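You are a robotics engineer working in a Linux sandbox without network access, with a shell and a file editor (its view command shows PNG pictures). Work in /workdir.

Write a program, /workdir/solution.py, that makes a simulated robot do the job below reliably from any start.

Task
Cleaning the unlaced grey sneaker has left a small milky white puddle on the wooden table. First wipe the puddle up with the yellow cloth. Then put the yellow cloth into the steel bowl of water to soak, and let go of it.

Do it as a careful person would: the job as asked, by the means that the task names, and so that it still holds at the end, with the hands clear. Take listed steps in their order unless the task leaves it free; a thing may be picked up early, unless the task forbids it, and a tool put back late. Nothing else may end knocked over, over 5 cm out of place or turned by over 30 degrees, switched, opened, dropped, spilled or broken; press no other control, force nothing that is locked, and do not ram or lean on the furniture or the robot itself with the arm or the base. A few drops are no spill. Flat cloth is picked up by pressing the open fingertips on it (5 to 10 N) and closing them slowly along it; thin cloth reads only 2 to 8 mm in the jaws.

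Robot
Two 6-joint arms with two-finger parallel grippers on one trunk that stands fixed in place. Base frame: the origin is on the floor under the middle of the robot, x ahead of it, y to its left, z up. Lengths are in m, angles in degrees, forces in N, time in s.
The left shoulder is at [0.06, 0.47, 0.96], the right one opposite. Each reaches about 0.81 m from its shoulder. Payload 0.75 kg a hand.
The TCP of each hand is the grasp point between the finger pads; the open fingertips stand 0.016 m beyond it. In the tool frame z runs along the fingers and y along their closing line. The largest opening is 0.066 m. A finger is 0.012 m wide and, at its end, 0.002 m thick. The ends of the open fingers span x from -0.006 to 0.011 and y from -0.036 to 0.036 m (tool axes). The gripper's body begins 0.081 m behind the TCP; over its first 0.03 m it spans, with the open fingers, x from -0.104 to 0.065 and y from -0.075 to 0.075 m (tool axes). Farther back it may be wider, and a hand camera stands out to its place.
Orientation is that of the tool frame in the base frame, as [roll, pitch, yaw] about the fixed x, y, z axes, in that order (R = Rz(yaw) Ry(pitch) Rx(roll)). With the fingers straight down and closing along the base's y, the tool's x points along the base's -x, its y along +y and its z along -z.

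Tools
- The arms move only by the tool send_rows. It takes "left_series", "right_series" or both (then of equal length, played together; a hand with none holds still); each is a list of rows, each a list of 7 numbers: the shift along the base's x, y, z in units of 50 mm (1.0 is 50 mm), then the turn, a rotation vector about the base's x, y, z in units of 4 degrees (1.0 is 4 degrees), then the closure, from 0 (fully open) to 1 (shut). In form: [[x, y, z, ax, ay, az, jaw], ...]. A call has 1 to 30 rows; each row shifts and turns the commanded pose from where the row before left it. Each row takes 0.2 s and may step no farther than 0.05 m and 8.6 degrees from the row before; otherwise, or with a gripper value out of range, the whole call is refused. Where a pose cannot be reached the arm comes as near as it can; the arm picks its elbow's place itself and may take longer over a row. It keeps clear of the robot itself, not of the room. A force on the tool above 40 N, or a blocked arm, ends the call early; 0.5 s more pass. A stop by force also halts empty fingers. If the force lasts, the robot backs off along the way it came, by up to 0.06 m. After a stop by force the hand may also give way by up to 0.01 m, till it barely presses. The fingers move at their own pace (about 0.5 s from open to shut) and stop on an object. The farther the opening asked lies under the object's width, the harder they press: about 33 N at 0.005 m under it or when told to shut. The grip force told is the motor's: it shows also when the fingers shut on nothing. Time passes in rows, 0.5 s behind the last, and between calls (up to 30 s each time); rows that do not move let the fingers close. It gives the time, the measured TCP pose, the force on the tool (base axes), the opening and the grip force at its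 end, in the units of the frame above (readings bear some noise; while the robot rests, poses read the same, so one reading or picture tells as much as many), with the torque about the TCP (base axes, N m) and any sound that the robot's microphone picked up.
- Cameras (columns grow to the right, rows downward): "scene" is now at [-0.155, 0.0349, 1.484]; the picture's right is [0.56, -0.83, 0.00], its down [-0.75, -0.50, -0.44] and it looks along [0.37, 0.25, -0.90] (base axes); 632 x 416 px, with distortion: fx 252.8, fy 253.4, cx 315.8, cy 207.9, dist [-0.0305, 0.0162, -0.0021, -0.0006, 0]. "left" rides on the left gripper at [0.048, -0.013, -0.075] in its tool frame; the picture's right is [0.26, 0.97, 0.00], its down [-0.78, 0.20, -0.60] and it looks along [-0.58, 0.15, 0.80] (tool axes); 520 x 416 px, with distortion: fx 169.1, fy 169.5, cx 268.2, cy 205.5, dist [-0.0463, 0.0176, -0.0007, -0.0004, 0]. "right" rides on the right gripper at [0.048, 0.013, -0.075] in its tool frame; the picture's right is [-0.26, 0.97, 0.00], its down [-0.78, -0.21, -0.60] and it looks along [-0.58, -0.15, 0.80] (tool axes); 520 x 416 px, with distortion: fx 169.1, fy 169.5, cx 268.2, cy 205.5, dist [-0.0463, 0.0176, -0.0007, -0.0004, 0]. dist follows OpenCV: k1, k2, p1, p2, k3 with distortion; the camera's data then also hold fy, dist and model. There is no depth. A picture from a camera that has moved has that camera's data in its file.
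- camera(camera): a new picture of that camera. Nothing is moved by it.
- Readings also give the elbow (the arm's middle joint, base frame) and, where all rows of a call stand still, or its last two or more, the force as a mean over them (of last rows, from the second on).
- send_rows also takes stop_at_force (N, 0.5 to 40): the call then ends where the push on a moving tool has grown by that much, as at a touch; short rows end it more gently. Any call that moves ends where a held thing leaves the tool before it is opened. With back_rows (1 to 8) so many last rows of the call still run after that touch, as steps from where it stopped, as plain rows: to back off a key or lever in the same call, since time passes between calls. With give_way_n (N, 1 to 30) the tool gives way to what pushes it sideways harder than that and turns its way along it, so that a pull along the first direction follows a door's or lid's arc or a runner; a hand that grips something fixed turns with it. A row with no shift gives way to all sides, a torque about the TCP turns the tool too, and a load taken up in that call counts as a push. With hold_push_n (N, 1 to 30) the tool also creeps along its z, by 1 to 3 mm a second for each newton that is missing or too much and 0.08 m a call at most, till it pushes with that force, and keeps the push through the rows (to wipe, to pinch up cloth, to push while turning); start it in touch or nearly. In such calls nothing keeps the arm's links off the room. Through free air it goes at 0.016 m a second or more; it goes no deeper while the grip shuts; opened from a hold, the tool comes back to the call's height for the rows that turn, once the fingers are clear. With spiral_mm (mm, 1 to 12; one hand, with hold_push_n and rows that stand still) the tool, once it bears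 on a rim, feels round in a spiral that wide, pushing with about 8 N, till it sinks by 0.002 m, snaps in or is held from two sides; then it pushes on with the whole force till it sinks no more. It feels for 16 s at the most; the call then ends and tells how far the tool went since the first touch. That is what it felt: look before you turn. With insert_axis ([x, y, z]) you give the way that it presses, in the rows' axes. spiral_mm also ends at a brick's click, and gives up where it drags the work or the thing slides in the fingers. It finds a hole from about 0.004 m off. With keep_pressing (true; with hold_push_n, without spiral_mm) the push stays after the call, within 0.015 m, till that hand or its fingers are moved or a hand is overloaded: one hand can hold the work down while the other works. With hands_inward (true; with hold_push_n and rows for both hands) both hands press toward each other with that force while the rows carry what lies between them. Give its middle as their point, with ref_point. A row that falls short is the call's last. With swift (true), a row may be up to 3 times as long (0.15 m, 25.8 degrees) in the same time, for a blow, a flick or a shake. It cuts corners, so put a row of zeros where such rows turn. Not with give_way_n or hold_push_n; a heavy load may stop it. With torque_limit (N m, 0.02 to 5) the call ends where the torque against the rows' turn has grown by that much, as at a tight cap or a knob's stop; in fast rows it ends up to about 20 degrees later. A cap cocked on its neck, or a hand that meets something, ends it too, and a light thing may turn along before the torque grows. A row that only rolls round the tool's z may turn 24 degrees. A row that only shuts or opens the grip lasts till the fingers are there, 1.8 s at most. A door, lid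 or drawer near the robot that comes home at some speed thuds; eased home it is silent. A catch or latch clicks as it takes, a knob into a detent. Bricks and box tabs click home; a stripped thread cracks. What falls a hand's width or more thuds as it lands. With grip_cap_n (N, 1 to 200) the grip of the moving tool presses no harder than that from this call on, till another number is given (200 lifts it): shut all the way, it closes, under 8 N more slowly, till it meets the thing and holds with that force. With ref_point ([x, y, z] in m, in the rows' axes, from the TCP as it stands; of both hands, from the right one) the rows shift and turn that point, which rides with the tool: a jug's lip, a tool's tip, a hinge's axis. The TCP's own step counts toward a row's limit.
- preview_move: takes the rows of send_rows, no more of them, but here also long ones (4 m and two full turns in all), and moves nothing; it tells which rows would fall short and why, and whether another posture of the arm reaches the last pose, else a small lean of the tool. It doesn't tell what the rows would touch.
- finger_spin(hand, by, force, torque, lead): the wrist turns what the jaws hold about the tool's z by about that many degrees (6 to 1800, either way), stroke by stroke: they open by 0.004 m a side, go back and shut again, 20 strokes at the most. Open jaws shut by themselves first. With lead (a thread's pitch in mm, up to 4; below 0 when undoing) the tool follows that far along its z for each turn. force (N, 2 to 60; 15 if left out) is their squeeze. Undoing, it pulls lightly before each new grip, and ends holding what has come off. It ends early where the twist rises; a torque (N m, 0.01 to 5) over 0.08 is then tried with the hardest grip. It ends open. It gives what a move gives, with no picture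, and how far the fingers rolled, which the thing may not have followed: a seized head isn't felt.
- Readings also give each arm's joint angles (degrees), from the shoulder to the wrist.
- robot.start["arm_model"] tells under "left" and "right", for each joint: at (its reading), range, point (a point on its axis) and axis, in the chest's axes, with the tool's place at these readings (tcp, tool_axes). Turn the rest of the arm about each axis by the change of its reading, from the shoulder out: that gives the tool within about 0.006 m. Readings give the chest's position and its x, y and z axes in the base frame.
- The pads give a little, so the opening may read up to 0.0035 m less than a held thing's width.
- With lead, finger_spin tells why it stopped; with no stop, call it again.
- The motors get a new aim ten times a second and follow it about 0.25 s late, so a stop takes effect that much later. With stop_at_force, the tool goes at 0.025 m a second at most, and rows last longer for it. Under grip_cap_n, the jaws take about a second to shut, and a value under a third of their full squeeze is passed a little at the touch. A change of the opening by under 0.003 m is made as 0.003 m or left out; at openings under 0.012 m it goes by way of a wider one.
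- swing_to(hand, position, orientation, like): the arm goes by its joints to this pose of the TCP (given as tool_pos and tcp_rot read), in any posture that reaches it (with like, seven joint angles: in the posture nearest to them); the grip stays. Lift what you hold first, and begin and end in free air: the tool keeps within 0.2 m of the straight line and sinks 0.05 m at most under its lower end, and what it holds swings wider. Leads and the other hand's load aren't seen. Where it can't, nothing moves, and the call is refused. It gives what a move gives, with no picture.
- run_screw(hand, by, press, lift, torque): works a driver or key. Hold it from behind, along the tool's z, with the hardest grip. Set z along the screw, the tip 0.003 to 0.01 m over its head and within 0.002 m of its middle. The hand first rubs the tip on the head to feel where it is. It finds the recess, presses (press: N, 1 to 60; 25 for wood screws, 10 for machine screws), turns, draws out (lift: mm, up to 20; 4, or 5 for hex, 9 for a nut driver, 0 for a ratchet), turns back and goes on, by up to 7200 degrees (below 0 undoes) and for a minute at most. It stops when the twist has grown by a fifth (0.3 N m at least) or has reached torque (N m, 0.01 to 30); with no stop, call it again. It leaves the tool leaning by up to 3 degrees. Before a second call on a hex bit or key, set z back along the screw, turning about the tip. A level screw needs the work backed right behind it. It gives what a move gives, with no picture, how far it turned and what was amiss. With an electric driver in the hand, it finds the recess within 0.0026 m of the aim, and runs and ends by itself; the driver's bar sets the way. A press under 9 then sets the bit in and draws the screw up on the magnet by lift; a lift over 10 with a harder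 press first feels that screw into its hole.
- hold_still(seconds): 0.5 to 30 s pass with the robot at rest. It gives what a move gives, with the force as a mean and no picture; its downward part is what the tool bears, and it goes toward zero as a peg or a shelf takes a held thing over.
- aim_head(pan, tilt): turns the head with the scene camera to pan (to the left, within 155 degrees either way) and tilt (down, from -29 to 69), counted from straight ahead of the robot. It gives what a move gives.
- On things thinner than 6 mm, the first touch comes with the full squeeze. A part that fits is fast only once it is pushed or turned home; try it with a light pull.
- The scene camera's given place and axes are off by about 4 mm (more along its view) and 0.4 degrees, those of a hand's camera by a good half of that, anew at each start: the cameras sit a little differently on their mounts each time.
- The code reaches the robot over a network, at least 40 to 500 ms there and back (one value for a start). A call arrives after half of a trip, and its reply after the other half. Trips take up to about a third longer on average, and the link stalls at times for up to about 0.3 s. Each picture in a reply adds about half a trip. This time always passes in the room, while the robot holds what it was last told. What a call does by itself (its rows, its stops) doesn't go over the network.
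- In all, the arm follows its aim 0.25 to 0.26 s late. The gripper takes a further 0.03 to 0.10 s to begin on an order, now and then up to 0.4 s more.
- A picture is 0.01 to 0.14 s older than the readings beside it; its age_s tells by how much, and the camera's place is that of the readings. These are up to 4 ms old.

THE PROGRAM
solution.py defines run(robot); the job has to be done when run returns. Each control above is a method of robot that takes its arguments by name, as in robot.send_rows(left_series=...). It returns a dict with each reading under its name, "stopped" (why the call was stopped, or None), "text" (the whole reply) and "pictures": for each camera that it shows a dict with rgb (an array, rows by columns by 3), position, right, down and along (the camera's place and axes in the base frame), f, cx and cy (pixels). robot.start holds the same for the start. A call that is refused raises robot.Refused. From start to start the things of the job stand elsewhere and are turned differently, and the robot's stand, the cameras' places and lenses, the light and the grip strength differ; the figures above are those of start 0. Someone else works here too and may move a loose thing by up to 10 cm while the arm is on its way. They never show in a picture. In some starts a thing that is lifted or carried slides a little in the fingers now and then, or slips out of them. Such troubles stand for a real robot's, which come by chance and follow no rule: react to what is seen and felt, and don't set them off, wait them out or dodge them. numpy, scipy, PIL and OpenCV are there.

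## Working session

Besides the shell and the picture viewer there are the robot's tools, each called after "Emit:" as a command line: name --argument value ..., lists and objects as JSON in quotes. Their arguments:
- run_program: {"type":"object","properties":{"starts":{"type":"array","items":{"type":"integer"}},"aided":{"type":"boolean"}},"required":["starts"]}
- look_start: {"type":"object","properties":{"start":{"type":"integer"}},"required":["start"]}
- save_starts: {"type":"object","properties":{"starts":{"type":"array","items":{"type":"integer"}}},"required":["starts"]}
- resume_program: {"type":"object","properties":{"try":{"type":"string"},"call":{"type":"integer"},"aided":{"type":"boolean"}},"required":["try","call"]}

Start 0 reads:
t: 0.0
left_tool_pos: [0.3318, 0.4671, 1.045]
left_tcp_rot: [-179.9, -0.4, 179.9]
left_wrist_force: [-1.4, -0.4, -0.3]
left_wrist_torque: [-0.01, 0.02, -0.01]
left_gripper_width: 0.066
left_grip_force: 0.0
left_joint angles: [0.6, -16.1, 0.0, 110.0, 0.1, 86.6, 0.4]
left_elbow: [0.0341, 0.47, 1.2649]
right_tool_pos: [0.3961, -0.4708, 1.0363]
right_tcp_rot: [-179.9, -0.5, 180.0]
right_wrist_force: [0.0, -0.1, 0.5]
right_wrist_torque: [0.02, 0.06, 0.02]
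right_gripper_width: 0.066
right_grip_force: 0.1
right_joint angles: [-0.1, -3.9, 0.0, 99.0, -0.1, 85.4, -0.1]
right_elbow: [0.0989, -0.4699, 1.2629]
chest position: [0.0001, 0.0, 0.9601]
chest axes: [[1.0, 0.0, 0.0], [0.0, 1.0, 0.0], [0.0, 0.0, 1.0]]
head pan, tilt: [33.9, 63.9]
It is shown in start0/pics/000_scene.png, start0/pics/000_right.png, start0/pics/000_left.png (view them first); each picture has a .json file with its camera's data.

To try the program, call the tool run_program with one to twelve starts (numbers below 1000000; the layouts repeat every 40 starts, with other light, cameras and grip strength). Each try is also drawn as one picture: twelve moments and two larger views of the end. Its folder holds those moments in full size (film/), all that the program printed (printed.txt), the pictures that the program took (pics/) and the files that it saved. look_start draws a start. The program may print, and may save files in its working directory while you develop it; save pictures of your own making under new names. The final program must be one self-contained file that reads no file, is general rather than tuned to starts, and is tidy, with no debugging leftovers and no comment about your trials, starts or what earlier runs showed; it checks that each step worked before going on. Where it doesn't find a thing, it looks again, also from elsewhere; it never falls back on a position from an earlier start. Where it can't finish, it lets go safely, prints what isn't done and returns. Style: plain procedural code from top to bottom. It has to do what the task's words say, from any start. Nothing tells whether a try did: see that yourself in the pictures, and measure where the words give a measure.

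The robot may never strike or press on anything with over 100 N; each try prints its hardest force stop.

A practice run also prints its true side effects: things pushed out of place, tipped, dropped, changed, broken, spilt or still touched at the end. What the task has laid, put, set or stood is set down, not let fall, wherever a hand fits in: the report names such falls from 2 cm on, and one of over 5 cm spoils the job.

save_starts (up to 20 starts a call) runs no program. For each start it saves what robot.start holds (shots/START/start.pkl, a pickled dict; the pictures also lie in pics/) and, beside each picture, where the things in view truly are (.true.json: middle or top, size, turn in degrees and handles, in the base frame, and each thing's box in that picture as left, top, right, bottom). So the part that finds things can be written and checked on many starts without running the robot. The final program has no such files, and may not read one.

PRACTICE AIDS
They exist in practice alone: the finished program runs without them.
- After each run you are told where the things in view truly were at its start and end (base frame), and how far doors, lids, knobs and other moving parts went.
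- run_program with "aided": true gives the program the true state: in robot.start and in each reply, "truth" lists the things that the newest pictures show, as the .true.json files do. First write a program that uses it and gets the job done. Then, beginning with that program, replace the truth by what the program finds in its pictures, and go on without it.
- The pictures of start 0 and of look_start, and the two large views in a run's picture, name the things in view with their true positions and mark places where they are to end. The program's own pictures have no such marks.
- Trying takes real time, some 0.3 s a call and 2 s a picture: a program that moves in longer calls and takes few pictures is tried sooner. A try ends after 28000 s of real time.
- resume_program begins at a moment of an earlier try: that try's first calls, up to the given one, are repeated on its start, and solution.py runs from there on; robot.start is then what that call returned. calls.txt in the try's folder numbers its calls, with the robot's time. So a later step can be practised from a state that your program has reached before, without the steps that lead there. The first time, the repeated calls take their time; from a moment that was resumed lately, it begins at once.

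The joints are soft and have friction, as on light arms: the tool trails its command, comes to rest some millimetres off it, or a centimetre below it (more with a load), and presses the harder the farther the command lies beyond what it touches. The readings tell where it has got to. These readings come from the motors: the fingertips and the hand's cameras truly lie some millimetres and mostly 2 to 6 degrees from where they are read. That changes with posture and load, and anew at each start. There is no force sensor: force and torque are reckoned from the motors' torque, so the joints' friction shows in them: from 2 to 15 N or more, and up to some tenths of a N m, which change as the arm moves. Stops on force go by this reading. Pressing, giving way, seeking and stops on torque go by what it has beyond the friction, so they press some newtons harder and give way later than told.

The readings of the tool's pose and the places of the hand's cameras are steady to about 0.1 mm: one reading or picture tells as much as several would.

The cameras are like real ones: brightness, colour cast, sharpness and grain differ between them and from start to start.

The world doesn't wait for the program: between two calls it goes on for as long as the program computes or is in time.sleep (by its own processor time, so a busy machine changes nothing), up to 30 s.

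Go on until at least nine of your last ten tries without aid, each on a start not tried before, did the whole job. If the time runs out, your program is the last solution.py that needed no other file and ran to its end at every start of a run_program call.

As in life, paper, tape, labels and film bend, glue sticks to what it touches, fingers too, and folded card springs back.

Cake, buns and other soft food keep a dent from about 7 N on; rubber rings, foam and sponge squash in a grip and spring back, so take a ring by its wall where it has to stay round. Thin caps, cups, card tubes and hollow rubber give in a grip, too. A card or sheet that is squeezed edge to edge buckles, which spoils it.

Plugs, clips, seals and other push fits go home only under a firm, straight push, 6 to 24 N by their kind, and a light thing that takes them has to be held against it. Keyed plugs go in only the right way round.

```bash
cd /workdir && ls -laR . | head -50 && cat start0/pics/*.json && nproc && python3 -c "import cv2, scipy, numpy; print(cv2.__version__, scipy.__version__, numpy.__version__)"; pip list 2>/dev/null
```

```text
.:
total 16
drwxr-xr-x  4 agent agent 4096 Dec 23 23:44 .
drwxr-xr-x 22 root  root  4096 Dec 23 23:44 ..
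drwxr-xr-x  2 agent agent 4096 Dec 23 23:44 pics
drwxr-xr-x  3 agent agent 4096 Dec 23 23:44 start0

./pics:
total 8
drwxr-xr-x 2 agent agent 4096 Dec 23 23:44 .
drwxr-xr-x 4 agent agent 4096 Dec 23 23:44 ..

./start0:
total 12
drwxr-xr-x 3 agent agent 4096 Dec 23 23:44 .
drwxr-xr-x 4 agent agent 4096 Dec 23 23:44 ..
drwxr-xr-x 2 agent agent 4096 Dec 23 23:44 pics

./start0/pics:
total 1004
drwxr-xr-x 2 agent agent   4096 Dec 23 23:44 .
drwxr-xr-x 3 agent agent   4096 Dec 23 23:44 ..
-rw-r--r-- 1 agent agent    277 Jan  1  1970 000_left.json
-rw-r--r-- 1 agent agent 335996 Jan  1  1970 000_left.png
-rw-r--r-- 1 agent agent    280 Jan  1  1970 000_right.json
-rw-r--r-- 1 agent agent 242144 Jan  1  1970 000_right.png
-rw-r--r-- 1 agent agent    274 Jan  1  1970 000_scene.json
-rw-r--r-- 1 agent agent 419432 Jan  1  1970 000_scene.png
{"position": [0.2846, 0.4548, 1.1204], "right": [-0.2538, 0.9673, 0.0011], "down": [0.7802, 0.204, 0.5913], "along": [0.5718, 0.1508, -0.8064], "f": 169.1, "cx": 268.2, "cy": 205.5, "fy": 169.5, "dist": [-0.0463, 0.0176, -0.0007, -0.0004, 0], "model": "radial", "age_s": 0.024}{"position": [0.3497, -0.4583, 1.1115], "right": [0.2568, 0.9664, -0.0031], "down": [0.7806, -0.2054, 0.5903], "along": [0.5699, -0.154, -0.8071], "f": 169.1, "cx": 268.2, "cy": 205.5, "fy": 169.5, "dist": [-0.0463, 0.0176, -0.0007, -0.0004, 0], "model": "radial", "age_s": 0.047}{"position": [-0.155, 0.0349, 1.484], "right": [0.5574, -0.8302, 0.0], "down": [-0.7456, -0.5005, -0.44], "along": [0.3653, 0.2453, -0.898], "f": 252.8, "cx": 315.8, "cy": 207.9, "fy": 253.4, "dist": [-0.0305, 0.0162, -0.0021, -0.0006, 0], "model": "radial", "age_s": 0.038}2
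4.12.0 1.16.1 2.3.5
```

View /workdir/start0/pics/000_scene.png

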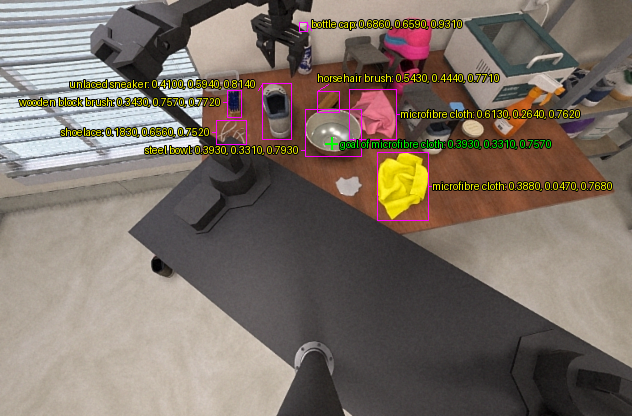

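View /workdir/start0/pics/000_right.png

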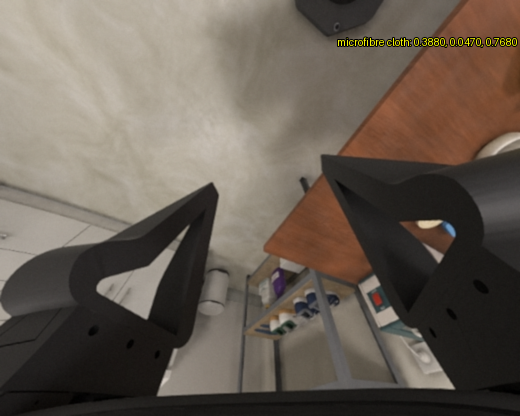

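View /workdir/start0/pics/000_left.png

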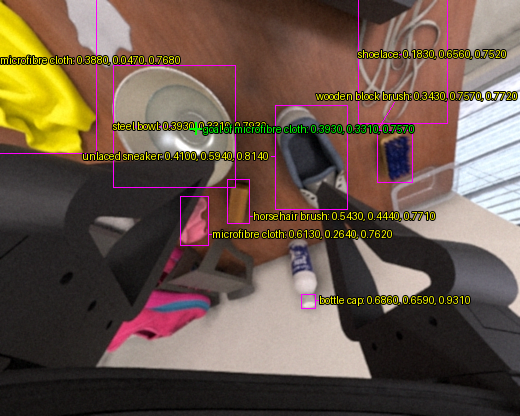

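Emit:
save_starts --starts '[0,1,2,3,4,5,6,7,8,9,10,11,12,13,14,15,16,17,18,19]'

```text
shots/0: start.pkl, pics/000_scene.true.json, pics/000_right.true.json, pics/000_left.true.json
shots/1: start.pkl, pics/000_scene.true.json, pics/000_right.true.json, pics/000_left.true.json
shots/2: start.pkl, pics/000_scene.true.json, pics/000_right.true.json, pics/000_left.true.json
shots/3: start.pkl, pics/000_scene.true.json, pics/000_right.true.json, pics/000_left.true.json
shots/4: start.pkl, pics/000_scene.true.json, pics/000_right.true.json, pics/000_left.true.json
shots/5: start.pkl, pics/000_scene.true.json, pics/000_right.true.json, pics/000_left.true.json
shots/6: start.pkl, pics/000_scene.true.json, pics/000_right.true.json, pics/000_left.true.json
shots/7: start.pkl, pics/000_scene.true.json, pics/000_right.true.json, pics/000_left.true.json
shots/8: start.pkl, pics/000_scene.true.json, pics/000_right.true.json, pics/000_left.true.json
shots/9: start.pkl, pics/000_scene.true.json, pics/000_right.true.json, pics/000_left.true.json
shots/10: start.pkl, pics/000_scene.true.json, pics/000_right.true.json, pics/000_left.true.json
shots/11: start.pkl, pics/000_scene.true.json, pics/000_right.true.json, pics/000_left.true.json
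shots/12: start.pkl, pics/000_scene.true.json, pics/000_right.true.json, pics/000_left.true.json
shots/13: start.pkl, pics/000_scene.true.json, pics/000_right.true.json, pics/000_left.true.json
shots/14: start.pkl, pics/000_scene.true.json, pics/000_right.true.json, pics/000_left.true.json
shots/15: start.pkl, pics/000_scene.true.json, pics/000_right.true.json, pics/000_left.true.json
shots/16: start.pkl, pics/000_scene.true.json, pics/000_right.true.json, pics/000_left.true.json
shots/17: start.pkl, pics/000_scene.true.json, pics/000_right.true.json, pics/000_left.true.json
shots/18: start.pkl, pics/000_scene.true.json, pics/000_right.true.json, pics/000_left.true.json
shots/19: start.pkl, pics/000_scene.true.json, pics/000_right.true.json, pics/000_left.true.json
```

```bash
cd /workdir && ls shots/0 shots/0/pics && cat shots/0/pics/000_scene.true.json && python3 -c "
import pickle
s=pickle.load(open('shots/0/start.pkl','rb'))
for k,v in s.items():
    if k=='pictures':
        for c,p in v.items(): print(c,{a:(b if a!='rgb' else b.shape) for a,b in p.items()})
    else: print(k,':',v)
"
```

```text
shots/0:
pics
start.pkl

shots/0/pics:
000_left.json
000_left.png
000_left.true.json
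000_right.json
000_right.png
000_right.true.json
000_scene.json
000_scene.png
000_scene.true.json
{"time_s": 0.0, "things": [{"name": "microfibre cloth", "centre": [0.388, 0.047, 0.768], "corners": [[0.493, 0.097, 0.764], [0.366, 0.128, 0.77], [0.248, 0.012, 0.753], [0.414, -0.029, 0.768]], "top_z": 0.801, "own_corners": [[0.248, 0.012, 0.753], [0.348, 0.005, 0.778], [0.493, 0.097, 0.764], [0.365, 0.119, 0.752]], "lies_open": 0.45, "box": [377, 152, 428, 220]}, {"name": "steel bowl", "centre": [0.393, 0.331, 0.793], "size": [0.184, 0.181, 0.087], "yaw": -39.0, "tilt": 0, "foot_top_z": [0.75, 0.837], "box": [305, 109, 361, 156]}, {"name": "unlaced sneaker", "centre": [0.41, 0.594, 0.814], "size": [0.267, 0.107, 0.128], "yaw": 45.0, "tilt": 0, "foot_top_z": [0.75, 0.878], "box": [262, 83, 291, 139]}, {"name": "horsehair brush", "centre": [0.543, 0.444, 0.771], "size": [0.108, 0.04, 0.043], "yaw": 1.0, "tilt": 0, "foot_top_z": [0.75, 0.793], "box": [317, 91, 339, 112]}, {"name": "shoelace", "centre": [0.183, 0.656, 0.752], "corners": [[0.275, 0.726, 0.752], [0.072, 0.64, 0.752], [0.085, 0.551, 0.752], [0.272, 0.644, 0.752]], "top_z": 0.756, "box": [216, 120, 246, 144]}, {"name": "wooden block brush", "centre": [0.343, 0.757, 0.772], "size": [0.098, 0.041, 0.044], "yaw": 43.0, "tilt": 180, "foot_top_z": [0.75, 0.794], "box": [227, 90, 241, 117]}, {"name": "bottle cap", "centre": [0.686, 0.659, 0.931], "size": [0.031, 0.031, 0.02], "yaw": -57.0, "tilt": 0, "foot_top_z": [0.921, 0.941], "box": [299, 22, 307, 31]}, {"name": "microfibre cloth", "centre": [0.613, 0.264, 0.762], "corners": [[0.747, 0.315, 0.76], [0.68, 0.37, 0.762], [0.506, 0.263, 0.773], [0.545, 0.162, 0.755]], "top_z": 0.789, "own_corners": [[0.603, 0.178, 0.757], [0.578, 0.317, 0.768], [0.679, 0.362, 0.752], [0.534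, 0.31, 0.768]], "lies_open": 0.44, "box": [349, 89, 396, 139]}]}stopped : None
text : t: 0.0
left_tool_pos: [0.3318, 0.4671, 1.045]
left_tcp_rot: [-179.9, -0.4, 179.9]
left_wrist_force: [-1.4, -0.4, -0.3]
left_wrist_torque: [-0.01, 0.02, -0.01]
left_gripper_width: 0.066
left_grip_force: 0.0
left_joint angles: [0.6, -16.1, 0.0, 110.0, 0.1, 86.6, 0.4]
left_elbow: [0.0341, 0.47, 1.2649]
right_tool_pos: [0.3961, -0.4708, 1.0363]
right_tcp_rot: [-179.9, -0.5, 180.0]
right_wrist_force: [0.0, -0.1, 0.5]
right_wrist_torque: [0.02, 0.06, 0.02]
right_gripper_width: 0.066
right_grip_force: 0.1
right_joint angles: [-0.1, -3.9, 0.0, 99.0, -0.1, 85.4, -0.1]
right_elbow: [0.0989, -0.4699, 1.2629]
chest position: [0.0001, 0.0, 0.9601]
chest axes: [[1.0, 0.0, 0.0], [0.0, 1.0, 0.0], [0.0, 0.0, 1.0]]
head pan, tilt: [33.9, 63.9]
t : 0.0
left_tool_pos : [0.3318, 0.4671, 1.045]
left_tcp_rot : [-179.9, -0.4, 179.9]
left_wrist_force : [-1.4, -0.4, -0.3]
left_wrist_torque : [-0.01, 0.02, -0.01]
left_gripper_width : 0.066
left_grip_force : 0.0
left_joint angles : [0.6, -16.1, 0.0, 110.0, 0.1, 86.6, 0.4]
left_elbow : [0.0341, 0.47, 1.2649]
right_tool_pos : [0.3961, -0.4708, 1.0363]
right_tcp_rot : [-179.9, -0.5, 180.0]
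right_wrist_force : [0.0, -0.1, 0.5]
right_wrist_torque : [0.02, 0.06, 0.02]
right_gripper_width : 0.066
right_grip_force : 0.1
right_joint angles : [-0.1, -3.9, 0.0, 99.0, -0.1, 85.4, -0.1]
right_elbow : [0.0989, -0.4699, 1.2629]
chest position : [0.0001, 0.0, 0.9601]
chest axes : [[1.0, 0.0, 0.0], [0.0, 1.0, 0.0], [0.0, 0.0, 1.0]]
head pan, tilt : [33.9, 63.9]
scene {'position': array([-0.155 ,  0.0349,  1.484 ]), 'right': array([ 0.5574, -0.8302,  0.    ]), 'down': array([-0.7456, -0.5005, -0.44  ]), 'along': array([ 0.3653,  0.2453, -0.898 ]), 'f': 252.8, 'cx': 315.8, 'cy': 207.9, 'fy': 253.4, 'dist': array([-0.0305,  0.0162, -0.0021, -0.0006,  0.    ]), 'model': 'radial', 'age_s': 0.038, 'rgb': (416, 632, 3)}
right {'position': array([ 0.3497, -0.4583,  1.1115]), 'right': array([ 0.2568,  0.9664, -0.0031]), 'down': array([ 0.7806, -0.2054,  0.5903]), 'along': array([ 0.5699, -0.154 , -0.8071]), 'f': 169.1, 'cx': 268.2, 'cy': 205.5, 'fy': 169.5, 'dist': array([-0.0463,  0.0176, -0.0007, -0.0004,  0.    ]), 'model': 'radial', 'age_s': 0.047, 'rgb': (416, 520, 3)}
left {'position': array([0.2846, 0.4548, 1.1204]), 'right': array([-0.2538,  0.9673,  0.0011]), 'down': array([0.7802, 0.204 , 0.5913]), 'along': array([ 0.5718,  0.1508, -0.8064]), 'f': 169.1, 'cx': 268.2, 'cy': 205.5, 'fy': 169.5, 'dist': array([-0.0463,  0.0176, -0.0007, -0.0004,  0.    ]), 'model': 'radial', 'age_s': 0.024, 'rgb': (416, 520, 3)}
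arm_model : {'left': {'at': [0.58, -16.12, 0.0, 109.96, 0.06, 86.59, 0.41], 'range': [[-175.0, 175.0], [-104.0, 70.0], [0.0, 0.0], [2.0, 178.0], [-175.0, 175.0], [-105.0, 126.0], [-175.0, 175.0]], 'point': [[0.06, 0.47, -0.048], [0.06, 0.47, 0.0], [0.06, 0.47, 0.0], [0.0339, 0.4703, 0.3047], [0.2334, 0.4682, 0.2913], [0.3332, 0.4672, 0.2846], [0.3324, 0.4671, 0.1799]], 'axis': [[0.0, 0.0, -1.0], [0.0102, 0.9999, 0.0], [0.0, 0.0, 0.0], [0.0102, 0.9999, 0.0], [-0.9977, 0.0102, 0.067], [0.0101, 0.9999, -0.0011], [0.0076, 0.001, 1.0]], 'slides': [False, False, False, False, False, False, False], 'tcp': [0.3318, 0.467, 0.0849], 'tool_axes': [[-1.0, 0.0021, 0.0068], [0.0021, 1.0, -0.001], [-0.0068, -0.001, -1.0]]}, 'right': {'at': [-0.09, -3.86, 0.0, 99.05, -0.08, 85.35, -0.1], 'range': [[-175.0, 175.0], [-104.0, 70.0], [0.0, 0.0], [2.0, 178.0], [-175.0, 175.0], [-105.0, 126.0], [-175.0, 175.0]], 'point': [[0.06, -0.47, -0.0481], [0.06, -0.47, 0.0], [0.06, -0.47, 0.0], [0.0992, -0.4701, 0.3033], [0.2984, -0.4704, 0.2852], [0.398, -0.4705, 0.2762], [0.397, -0.4707, 0.1714]], 'axis': [[0.0, 0.0, 1.0], [0.0016, 1.0, 0.0], [0.0, 0.0, 0.0], [0.0016, 1.0, 0.0], [0.9959, -0.0016, -0.0905], [0.0015, 1.0, -0.0013], [-0.0095, -0.0013, -1.0]], 'slides': [False, False, False, False, False, False, False], 'tcp': [0.3962, -0.4708, 0.0765], 'tool_axes': [[-1.0, 0.0005, 0.0087], [0.0005, 1.0, -0.0013], [-0.0087, -0.0013, -1.0]]}}
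```

```bash
cd /workdir && mkdir -p dev && cat > dev/mont.py <<'E'
import pickle,sys,numpy as np,cv2
def mont(ims,cols):
    h=max(i.shape[0] for i in ims);w=max(i.shape[1] for i in ims)
    rows=(len(ims)+cols-1)//cols
    out=np.zeros((rows*h,cols*w,3),np.uint8)
    for k,i in enumerate(ims):
        out[k//cols*h:k//cols*h+i.shape[0],k%cols*w:k%cols*w+i.shape[1]]=i
    return out
if __name__=='__main__':
    for g in range(0,20,6):
        ims=[]
        for n in range(g,min(g+6,20)):
            s=pickle.load(open(f'shots/{n}/start.pkl','rb'))
            i=s['pictures']['scene']['rgb'][:,:,::-1].copy()
            cv2.putText(i,str(n),(5,400),0,1,(0,255,0),2); ims.append(i)
        cv2.imwrite(f'dev/m{g}.png',mont(ims,3))
E
python3 dev/mont.py
```

```text
(no output)
```

View /workdir/dev/m0.png

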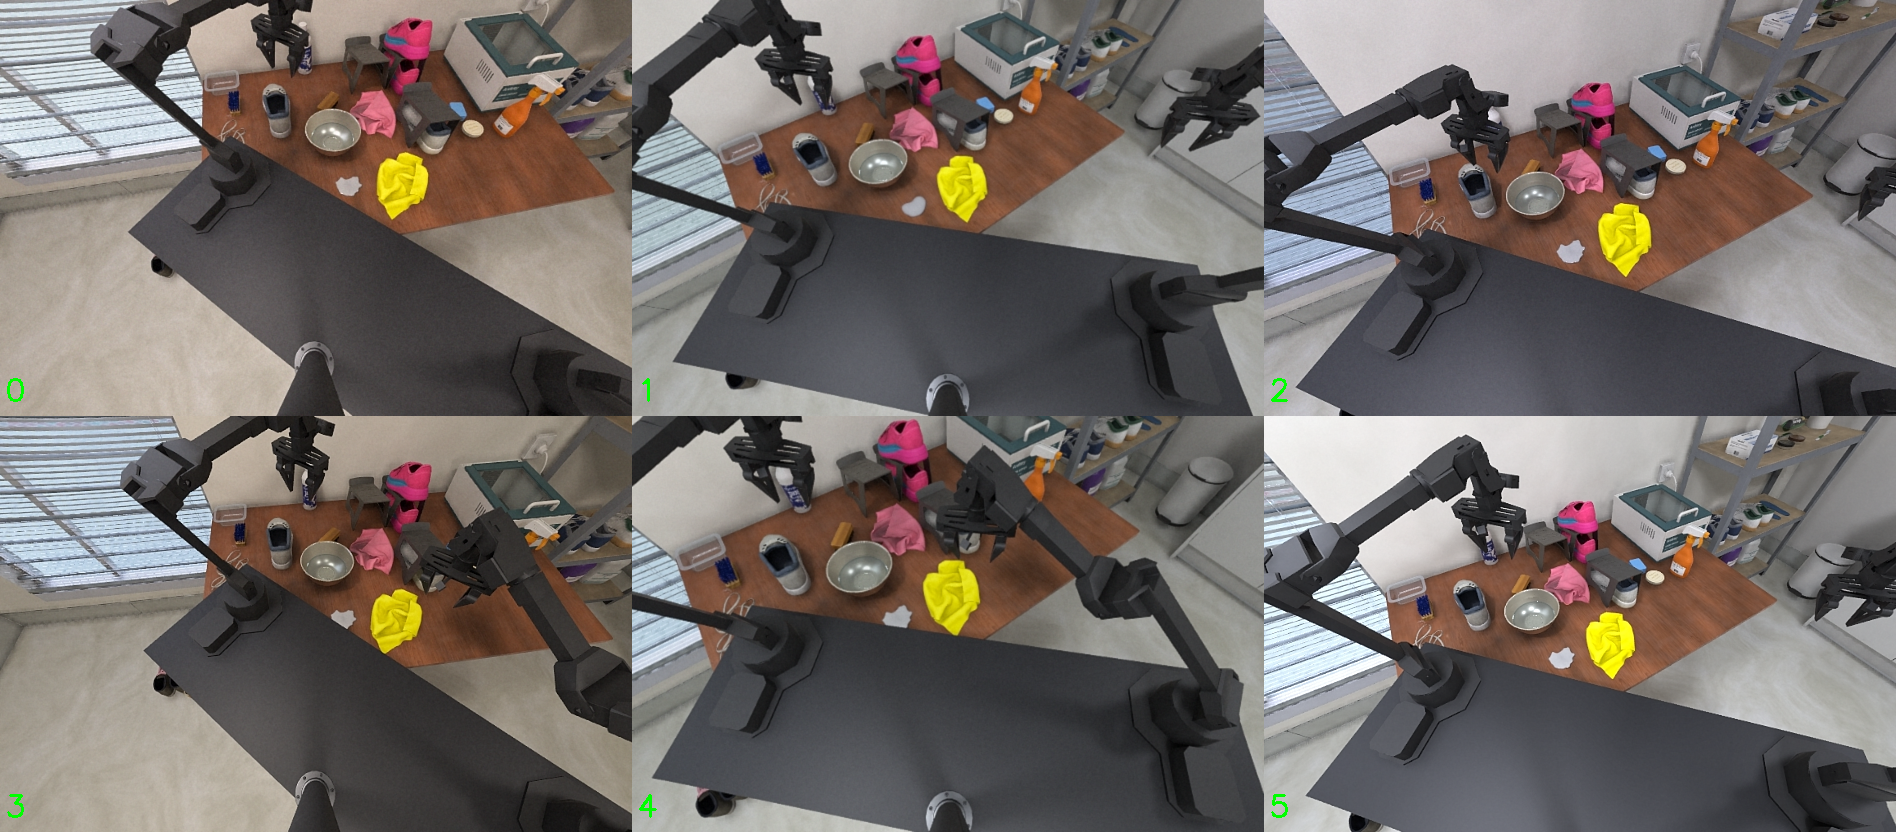

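View /workdir/dev/m6.png

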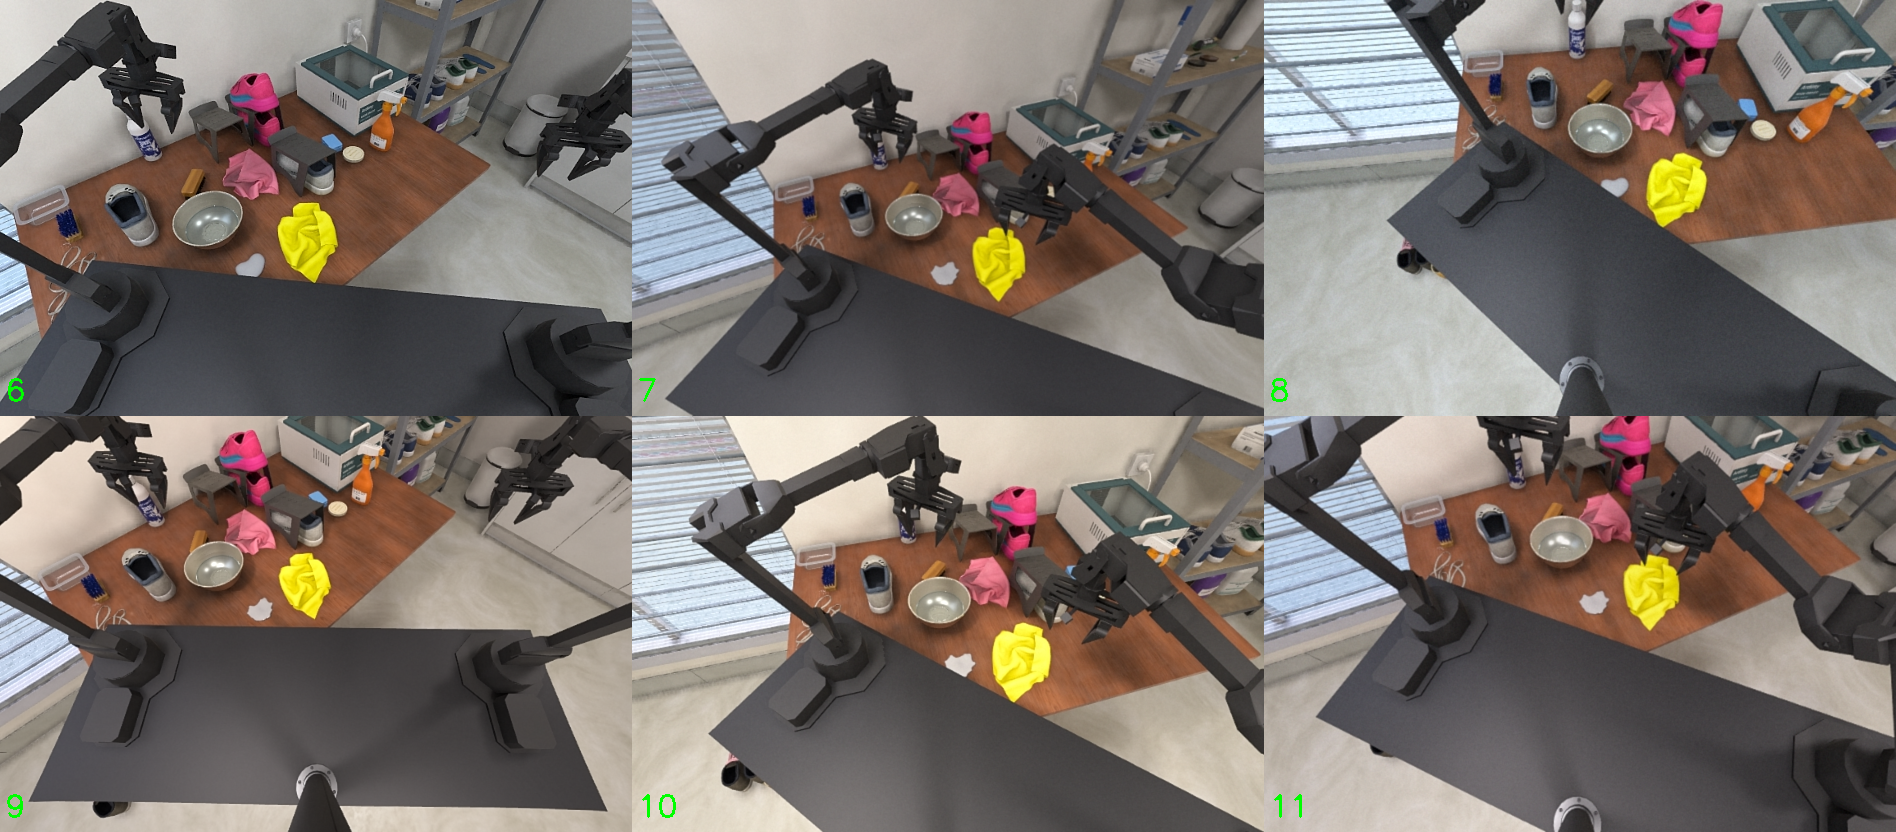

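View /workdir/dev/m12.png

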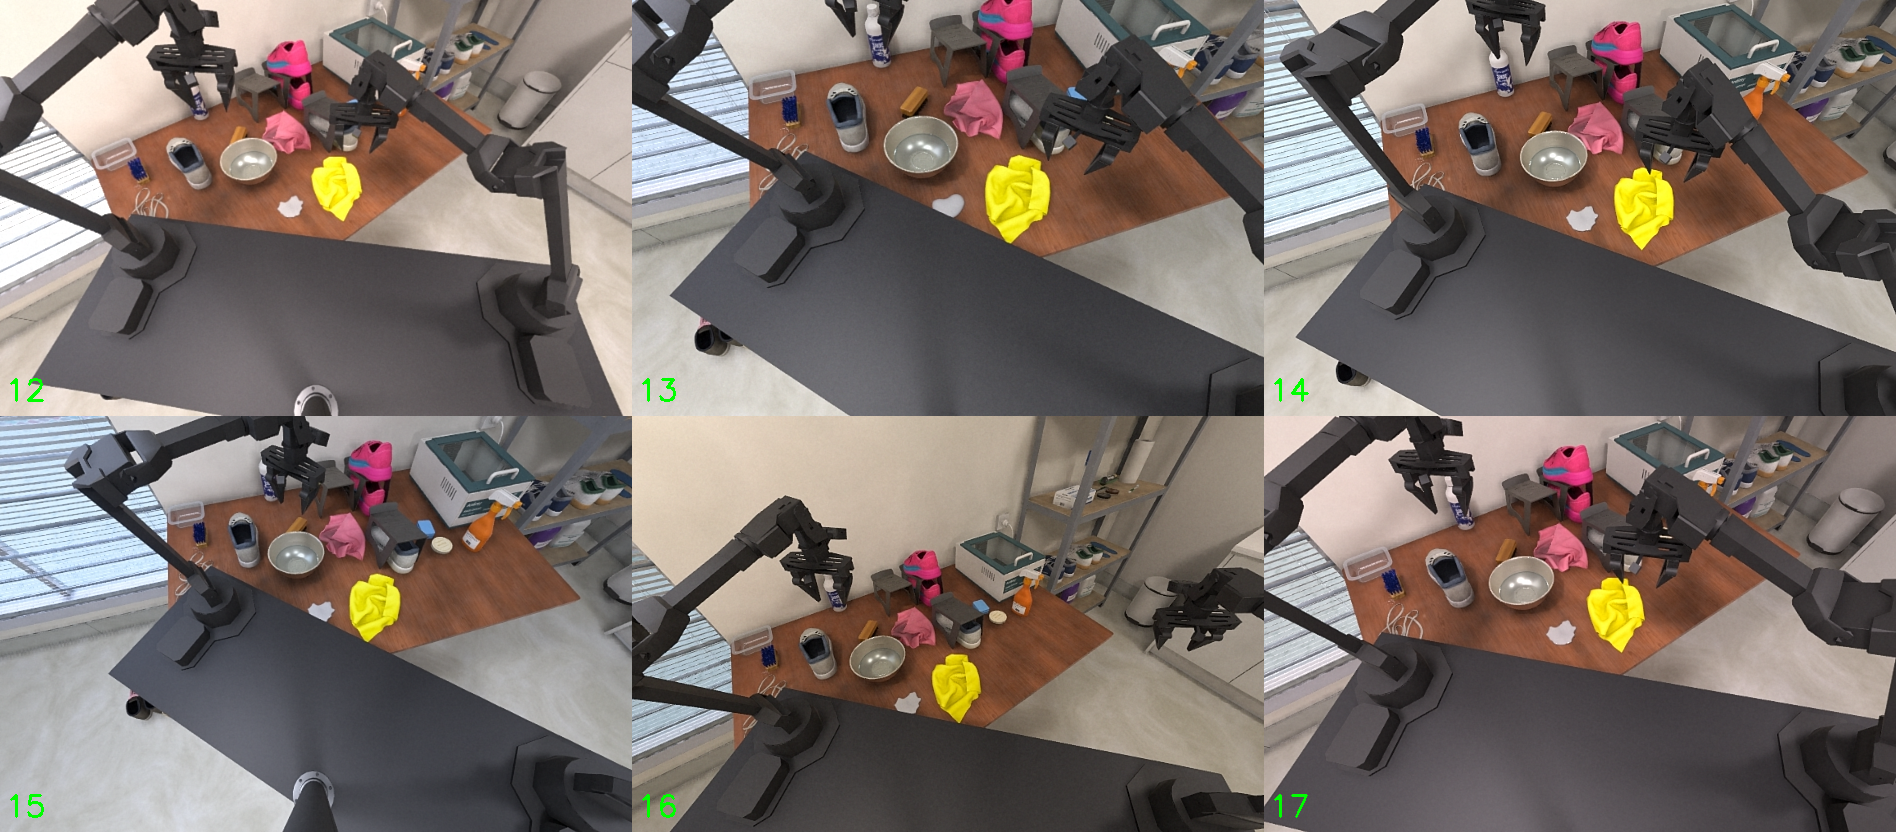

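```bash
cd /workdir && python3 -c "
import pickle,json
for n in range(20):
    s=pickle.load(open(f'shots/{n}/start.pkl','rb'))
    t=json.load(open(f'shots/{n}/pics/000_scene.true.json'))
    th=t['things']
    c=[x for x in th if x['name']=='microfibre cloth'][0]; b=[x for x in th if x['name']=='steel bowl'][0]
    print(n,'cloth',c['centre'],c['top_z'],c['lies_open'],'bowl',b['centre'],b['size'],b['foot_top_z'],'L',s['left_tool_pos'],s['left_tcp_rot'],'R',s['right_tool_pos'],s['right_tcp_rot'],s['head pan, tilt'],s['chest position'],s['pictures']['scene']['f'],s['pictures']['scene']['position'], s['pictures']['left']['f'])
    print('    ',sorted(set(x['name'] for x in th)))
"
```

```text
0 cloth [0.388, 0.047, 0.768] 0.801 0.45 bowl [0.393, 0.331, 0.793] [0.184, 0.181, 0.087] [0.75, 0.837] L [0.3318, 0.4671, 1.045] [-179.9, -0.4, 179.9] R [0.3961, -0.4708, 1.0363] [-179.9, -0.5, 180.0] [33.9, 63.9] [0.0001, 0.0, 0.9601] 252.8 [-0.155   0.0349  1.484 ] 169.1
     ['bottle cap', 'horsehair brush', 'microfibre cloth', 'shoelace', 'steel bowl', 'unlaced sneaker', 'wooden block brush']
1 cloth [0.388, 0.047, 0.768] 0.801 0.45 bowl [0.385, 0.33, 0.793] [0.184, 0.181, 0.087] [0.75, 0.837] L [0.3387, 0.4203, 1.0884] [179.9, -0.4, 179.9] R [0.3959, -0.4708, 1.0365] [-179.9, -0.5, 179.8] [9.4, 59.2] [0.0001, 0.0001, 0.9599] 258.8 [-0.1397  0.0112  1.4895] 169.1
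     ['bottle cap', 'horsehair brush', 'microfibre cloth', 'shoelace', 'steel bowl', 'unlaced sneaker']
2 cloth [0.388, 0.047, 0.768] 0.801 0.45 bowl [0.408, 0.356, 0.793] [0.184, 0.181, 0.087] [0.75, 0.837] L [0.2771, 0.3946, 1.0595] [179.9, -0.3, 179.9] R [0.396, -0.4692, 1.0364] [179.9, -0.6, -179.8] [17.9, 50.6] [-0.0, -0.0001, 0.9601] 278.2 [-0.1335  0.0237  1.5003] 169.1
     ['horsehair brush', 'microfibre cloth', 'shoelace', 'steel bowl', 'unlaced sneaker']
3 cloth [0.352, 0.082, 0.768] 0.801 0.45 bowl [0.362, 0.386, 0.793] [0.184, 0.181, 0.087] [0.75, 0.837] L [0.3243, 0.457, 1.087] [180.0, -0.5, 180.0] R [0.2894, 0.0091, 1.021] [-179.3, -0.4, -179.9] [37.4, 60.9] [0.0002, -0.0001, 0.9601] 244.7 [-0.1545  0.0402  1.4874] 169.1
     ['bottle cap', 'horsehair brush', 'laced sneaker', 'microfibre cloth', 'shoe stacker', 'shoelace', 'steel bowl', 'unlaced sneaker']
4 cloth [0.352, 0.082, 0.768] 0.801 0.45 bowl [0.354, 0.355, 0.793] [0.184, 0.181, 0.087] [0.75, 0.837] L [0.3125, 0.4159, 1.0909] [179.9, -0.4, 180.0] R [0.2883, 0.0242, 1.0199] [-179.4, -0.4, -179.9] [9.3, 61.4] [-0.0001, -0.0, 0.96] 288.1 [-0.1422  0.0106  1.4869] 169.1
     ['horsehair brush', 'laced sneaker', 'microfibre cloth', 'shoe stacker', 'steel bowl', 'unlaced sneaker']
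5 cloth [0.388, 0.047, 0.768] 0.801 0.45 bowl [0.397, 0.332, 0.793] [0.184, 0.181, 0.087] [0.75, 0.837] L [0.3021, 0.3323, 1.1404] [179.8, -0.3, 179.9] R [0.3961, -0.4703, 1.0367] [-180.0, -0.5, 179.8] [14.9, 51.9] [-0.0001, 0.0, 0.96] 258.5 [-0.1336  0.0196  1.4986] 169.1
     ['microfibre cloth', 'steel bowl']
6 cloth [0.352, 0.082, 0.768] 0.801 0.45 bowl [0.339, 0.357, 0.793] [0.184, 0.181, 0.087] [0.75, 0.837] L [0.3735, 0.3999, 1.112] [179.9, -0.4, 179.9] R [0.3963, -0.4708, 1.0368] [-179.9, -0.4, -179.9] [5.7, 51.1] [0.0001, 0.0, 0.96] 302.2 [-0.1306  0.0076  1.4997] 169.1
     ['horsehair brush', 'microfibre cloth', 'steel bowl', 'unlaced sneaker']
7 cloth [0.388, 0.047, 0.768] 0.801 0.45 bowl [0.408, 0.351, 0.793] [0.184, 0.181, 0.087] [0.75, 0.837] L [0.3551, 0.3709, 1.1019] [179.7, -0.4, 179.9] R [0.2895, 0.0053, 1.021] [-179.3, -0.3, -179.9] [20.9, 45.8] [-0.0, 0.0002, 0.9603] 272.3 [-0.1308  0.0291  1.507 ] 169.1
     ['horsehair brush', 'laced sneaker', 'microfibre cloth', 'shoe stacker', 'steel bowl', 'unlaced sneaker']
8 cloth [0.352, 0.082, 0.768] 0.801 0.45 bowl [0.339, 0.359, 0.793] [0.184, 0.181, 0.087] [0.75, 0.837] L [0.3544, 0.4595, 1.1198] [179.9, -0.6, 180.0] R [0.3958, -0.4693, 1.0365] [179.9, -0.5, 179.9] [38.2, 63.6] [-0.0, 0.0001, 0.9599] 283.0 [-0.1575  0.0389  1.4844] 169.1
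     ['bottle cap', 'horsehair brush', 'microfibre cloth', 'steel bowl', 'unlaced sneaker']
9 cloth [0.388, 0.047, 0.768] 0.801 0.45 bowl [0.403, 0.341, 0.793] [0.184, 0.181, 0.087] [0.75, 0.837] L [0.4196, 0.4322, 1.0522] [179.9, -0.6, 180.0] R [0.3959, -0.471, 1.0367] [-179.9, -0.5, -179.9] [1.3, 62.5] [-0.0, -0.0, 0.96] 256.4 [-0.1427  0.0015  1.4856] 169.1
     ['bottle cap', 'horsehair brush', 'microfibre cloth', 'shoe cleaner bottle', 'shoe stacker', 'shoelace', 'steel bowl', 'unlaced sneaker', 'wooden block brush']
10 cloth [0.352, 0.082, 0.768] 0.801 0.45 bowl [0.369, 0.371, 0.793] [0.184, 0.181, 0.087] [0.75, 0.837] L [0.2975, 0.3544, 1.1119] [179.7, -0.4, -180.0] R [0.2896, 0.0042, 1.0207] [-179.2, -0.4, -179.9] [30.5, 52.1] [0.0, 0.0001, 0.9601] 296.8 [-0.1417  0.0384  1.4984] 169.1
     ['horsehair brush', 'laced sneaker', 'microfibre cloth', 'shoe stacker', 'steel bowl', 'unlaced sneaker']
11 cloth [0.423, 0.011, 0.768] 0.801 0.45 bowl [0.443, 0.313, 0.793] [0.184, 0.181, 0.087] [0.75, 0.837] L [0.2944, 0.2977, 1.1483] [179.8, -0.3, -180.0] R [0.2893, 0.0089, 1.0204] [-179.2, -0.4, -179.9] [21.8, 60.7] [0.0001, 0.0, 0.9599] 293.0 [-0.1453  0.0247  1.4877] 169.1
     ['microfibre cloth', 'shoe stacker', 'steel bowl']
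12 cloth [0.423, 0.011, 0.768] 0.801 0.45 bowl [0.437, 0.317, 0.793] [0.184, 0.181, 0.087] [0.75, 0.837] L [0.2997, 0.2929, 1.1514] [179.7, -0.4, -180.0] R [0.3529, -0.029, 1.0206] [-179.2, -0.5, -179.9] [7.7, 58.4] [0.0001, -0.0001, 0.9599] 260.9 [-0.1385  0.0093  1.4904] 169.1
     ['laced sneaker', 'microfibre cloth', 'shoe stacker', 'steel bowl']
13 cloth [0.352, 0.082, 0.768] 0.801 0.45 bowl [0.333, 0.353, 0.793] [0.184, 0.181, 0.087] [0.75, 0.837] L [0.2888, 0.4061, 1.1371] [179.9, -0.2, -180.0] R [0.2896, 0.006, 1.0204] [-179.2, -0.4, -179.9] [27.6, 59.4] [-0.0001, -0.0003, 0.9601] 332.8 [-0.1467  0.0315  1.4893] 169.1
     ['horsehair brush', 'laced sneaker', 'microfibre cloth', 'shoe stacker', 'steel bowl', 'unlaced sneaker']
14 cloth [0.388, 0.047, 0.768] 0.801 0.45 bowl [0.397, 0.325, 0.793] [0.184, 0.181, 0.087] [0.75, 0.837] L [0.3943, 0.3978, 1.1195] [179.8, -0.5, 180.0] R [0.2893, 0.0207, 1.0198] [-179.2, -0.4, -180.0] [21.6, 56.9] [-0.0001, 0.0001, 0.9599] 315.2 [-0.1413  0.026   1.4921] 169.1
     ['bottle cap', 'horsehair brush', 'laced sneaker', 'microfibre cloth', 'shoe stacker', 'steel bowl', 'unlaced sneaker']
15 cloth [0.352, 0.082, 0.768] 0.801 0.45 bowl [0.364, 0.39, 0.793] [0.184, 0.181, 0.087] [0.75, 0.837] L [0.3144, 0.3461, 1.0705] [179.7, -0.4, -180.0] R [0.3958, -0.4711, 1.037] [-179.8, -0.4, -179.9] [29.4, 61.7] [-0.0, 0.0, 0.9597] 258.9 [-0.1501  0.032   1.4865] 169.1
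     ['horsehair brush', 'microfibre cloth', 'shoe stacker', 'steel bowl', 'unlaced sneaker']
16 cloth [0.352, 0.082, 0.768] 0.801 0.45 bowl [0.355, 0.362, 0.793] [0.184, 0.181, 0.087] [0.75, 0.837] L [0.2769, 0.3857, 1.1505] [179.9, -0.4, 179.9] R [0.3957, -0.4702, 1.0365] [179.9, -0.5, 179.8] [11.6, 44.3] [-0.0001, 0.0001, 0.9599] 249.6 [-0.1259  0.0166  1.5092] 169.1
     ['microfibre cloth', 'steel bowl']
17 cloth [0.423, 0.012, 0.768] 0.801 0.45 bowl [0.423, 0.297, 0.793] [0.184, 0.181, 0.087] [0.75, 0.837] L [0.3543, 0.387, 1.1115] [179.9, -0.6, -179.9] R [0.2879, -0.0314, 1.0543] [-179.3, -0.5, -179.8] [11.1, 55.8] [-0.0001, 0.0, 0.96] 300.6 [-0.1364  0.0138  1.4936] 169.1
     ['horsehair brush', 'microfibre cloth', 'shoelace', 'steel bowl', 'unlaced sneaker']
18 cloth [0.423, 0.011, 0.768] 0.801 0.45 bowl [0.404, 0.286, 0.793] [0.184, 0.181, 0.087] [0.75, 0.837] L [0.3666, 0.4186, 1.1069] [180.0, -0.5, -180.0] R [0.2895, 0.0139, 1.0202] [-179.2, -0.4, -179.8] [26.6, 58.3] [0.0001, -0.0001, 0.96] 289.5 [-0.1451  0.031   1.4905] 169.1
     ['bottle cap', 'horsehair brush', 'microfibre cloth', 'shoe stacker', 'shoelace', 'steel bowl', 'unlaced sneaker']
19 cloth [0.388, 0.047, 0.768] 0.801 0.45 bowl [0.377, 0.323, 0.793] [0.184, 0.181, 0.087] [0.75, 0.837] L [0.2823, 0.3548, 1.0931] [179.9, -0.4, 179.9] R [0.2898, 0.0172, 1.0229] [-179.6, -0.2, -179.9] [5.0, 51.5] [0.0003, -0.0001, 0.9601] 328.0 [-0.1309  0.0066  1.4992] 169.1
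     ['horsehair brush', 'laced sneaker', 'microfibre cloth', 'shoe stacker', 'steel bowl', 'unlaced sneaker']
```

Emit:
look_start --start 8

```text
t: 0.0
left_tool_pos: [0.3544, 0.4595, 1.1198]
left_tcp_rot: [179.9, -0.6, 180.0]
left_wrist_force: [-0.2, -0.2, -0.5]
left_wrist_torque: [-0.06, 0.0, -0.02]
left_gripper_width: 0.0659
left_grip_force: 0.1
left_joint angles: [2.1, -11.0, 0.0, 90.7, -0.1, 100.9, 2.1]
left_elbow: [0.061, 0.4701, 1.266]
right_tool_pos: [0.3958, -0.4693, 1.0365]
right_tcp_rot: [179.9, -0.5, 179.9]
right_wrist_force: [-0.1, -0.2, 0.2]
right_wrist_torque: [0.04, -0.03, -0.03]
right_gripper_width: 0.0659
right_grip_force: 0.0
right_joint angles: [0.1, -3.9, 0.0, 99.1, 0.1, 85.4, 0.1]
right_elbow: [0.099, -0.4699, 1.2629]
chest position: [-0.0, 0.0001, 0.9599]
chest axes: [[1.0, 0.0, 0.0], [0.0, 1.0, 0.0], [0.0, 0.0, 1.0]]
head pan, tilt: [38.2, 63.6]
pictures: runs/002_start8/pics/000_scene.png, runs/002_start8/pics/000_right.png, runs/002_start8/pics/000_left.png
```

```bash
cd /workdir && python3 -c "
import cv2,pickle,sys
sys.path.insert(0,'dev')
from mont import mont
ims=[]
for n in (13,6):
    s=pickle.load(open(f'shots/{n}/start.pkl','rb'))
    i=s['pictures']['scene']['rgb'][:,:,::-1].copy()
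    ims.append(cv2.resize(i[60:300,130:480],None,fx=2.8,fy=2.8,interpolation=cv2.INTER_CUBIC))
for n,c in ((13,'left'),(13,'right')):
    s=pickle.load(open(f'shots/{n}/start.pkl','rb'))
    i=s['pictures'][c]['rgb'][:,:,::-1].copy()
    ims.append(cv2.resize(i,None,fx=1.6,fy=1.6,interpolation=cv2.INTER_CUBIC))
cv2.imwrite('dev/a.png',mont(ims,2))
"; cat shots/13/pics/000_right.true.json; echo; cat shots/9/pics/000_scene.true.json
```

```text
{"time_s": 0.0, "things": [{"name": "microfibre cloth", "centre": [0.352, 0.082, 0.768], "corners": [[0.458, 0.132, 0.764], [0.33, 0.163, 0.77], [0.213, 0.048, 0.753], [0.378, 0.007, 0.768]], "top_z": 0.801, "own_corners": [[0.213, 0.048, 0.753], [0.313, 0.041, 0.778], [0.458, 0.132, 0.764], [0.329, 0.154, 0.752]], "lies_open": 0.45, "box": [268, 59, 368, 198]}, {"name": "steel bowl", "centre": [0.333, 0.353, 0.793], "size": [0.184, 0.181, 0.087], "yaw": -134.0, "tilt": 0, "foot_top_z": [0.75, 0.837], "box": [440, -21, 566, 148]}, {"name": "shoe stacker", "centre": [0.626, 0.139, 0.824], "size": [0.147, 0.235, 0.148], "yaw": -47.0, "tilt": 0, "foot_top_z": [0.75, 0.898], "box": [303, 200, 389, 289]}, {"name": "unlaced sneaker", "centre": [0.375, 0.63, 0.814], "size": [0.267, 0.107, 0.128], "yaw": 45.0, "tilt": 0, "foot_top_z": [0.75, 0.878]}, {"name": "laced sneaker", "centre": [0.619, 0.133, 0.805], "size": [0.267, 0.107, 0.11], "yaw": 51.0, "tilt": 0, "foot_top_z": [0.75, 0.86], "box": [301, 210, 369, 262]}, {"name": "horsehair brush", "centre": [0.508, 0.479, 0.771], "size": [0.108, 0.04, 0.043], "yaw": 1.0, "tilt": 0, "foot_top_z": [0.75, 0.793]}]}
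{"time_s": 0.0, "things": [{"name": "microfibre cloth", "centre": [0.388, 0.047, 0.768], "corners": [[0.493, 0.097, 0.764], [0.366, 0.128, 0.77], [0.248, 0.012, 0.753], [0.414, -0.029, 0.768]], "top_z": 0.801, "own_corners": [[0.248, 0.012, 0.753], [0.348, 0.005, 0.778], [0.493, 0.097, 0.764], [0.365, 0.119, 0.752]], "lies_open": 0.45, "box": [279, 137, 331, 203]}, {"name": "steel bowl", "centre": [0.403, 0.341, 0.793], "size": [0.184, 0.181, 0.087], "yaw": -46.0, "tilt": 0, "foot_top_z": [0.75, 0.837], "box": [184, 125, 244, 175]}, {"name": "horsehair brush", "centre": [0.543, 0.444, 0.771], "size": [0.108, 0.04, 0.043], "yaw": 1.0, "tilt": 0, "foot_top_z": [0.75, 0.793], "box": [190, 114, 209, 136]}, {"name": "unlaced sneaker", "centre": [0.41, 0.594, 0.814], "size": [0.267, 0.107, 0.128], "yaw": 45.0, "tilt": 0, "foot_top_z": [0.75, 0.878], "box": [121, 132, 177, 186]}, {"name": "bottle cap", "centre": [0.686, 0.659, 0.931], "size": [0.031, 0.031, 0.02], "yaw": -57.0, "tilt": 0, "foot_top_z": [0.921, 0.941], "box": [128, 59, 135, 68]}, {"name": "microfibre cloth", "centre": [0.613, 0.264, 0.762], "corners": [[0.747, 0.315, 0.76], [0.68, 0.37, 0.762], [0.506, 0.263, 0.773], [0.545, 0.162, 0.755]], "top_z": 0.789, "own_corners": [[0.603, 0.178, 0.757], [0.578, 0.317, 0.768], [0.679, 0.362, 0.752], [0.534, 0.31, 0.768]], "lies_open": 0.44, "box": [225, 93, 276, 139]}, {"name": "shoe cleaner bottle", "centre": [0.686, 0.659, 0.844], "size": [0.062, 0.062, 0.188], "yaw": -57.0, "tilt": 0, "foot_top_z": [0.75, 0.938], "box": [132, 65, 165, 111]}, {"name": "shoe stacker", "centre": [0.789, 0.426, 0.824], "size": [0.147, 0.235, 0.148], "yaw": -44.0, "tilt": 0, "foot_top_z": [0.75, 0.898], "box": [183, 48, 247, 109]}, {"name": "wooden block brush", "centre": [0.343, 0.757, 0.772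], "size": [0.098, 0.041, 0.044], "yaw": 43.0, "tilt": 180, "foot_top_z": [0.75, 0.794], "box": [81, 157, 110, 187]}, {"name": "shoelace", "centre": [0.183, 0.656, 0.752], "corners": [[0.275, 0.726, 0.752], [0.072, 0.64, 0.752], [0.085, 0.551, 0.752], [0.272, 0.644, 0.752]], "top_z": 0.756, "box": [96, 190, 131, 215]}]}
```

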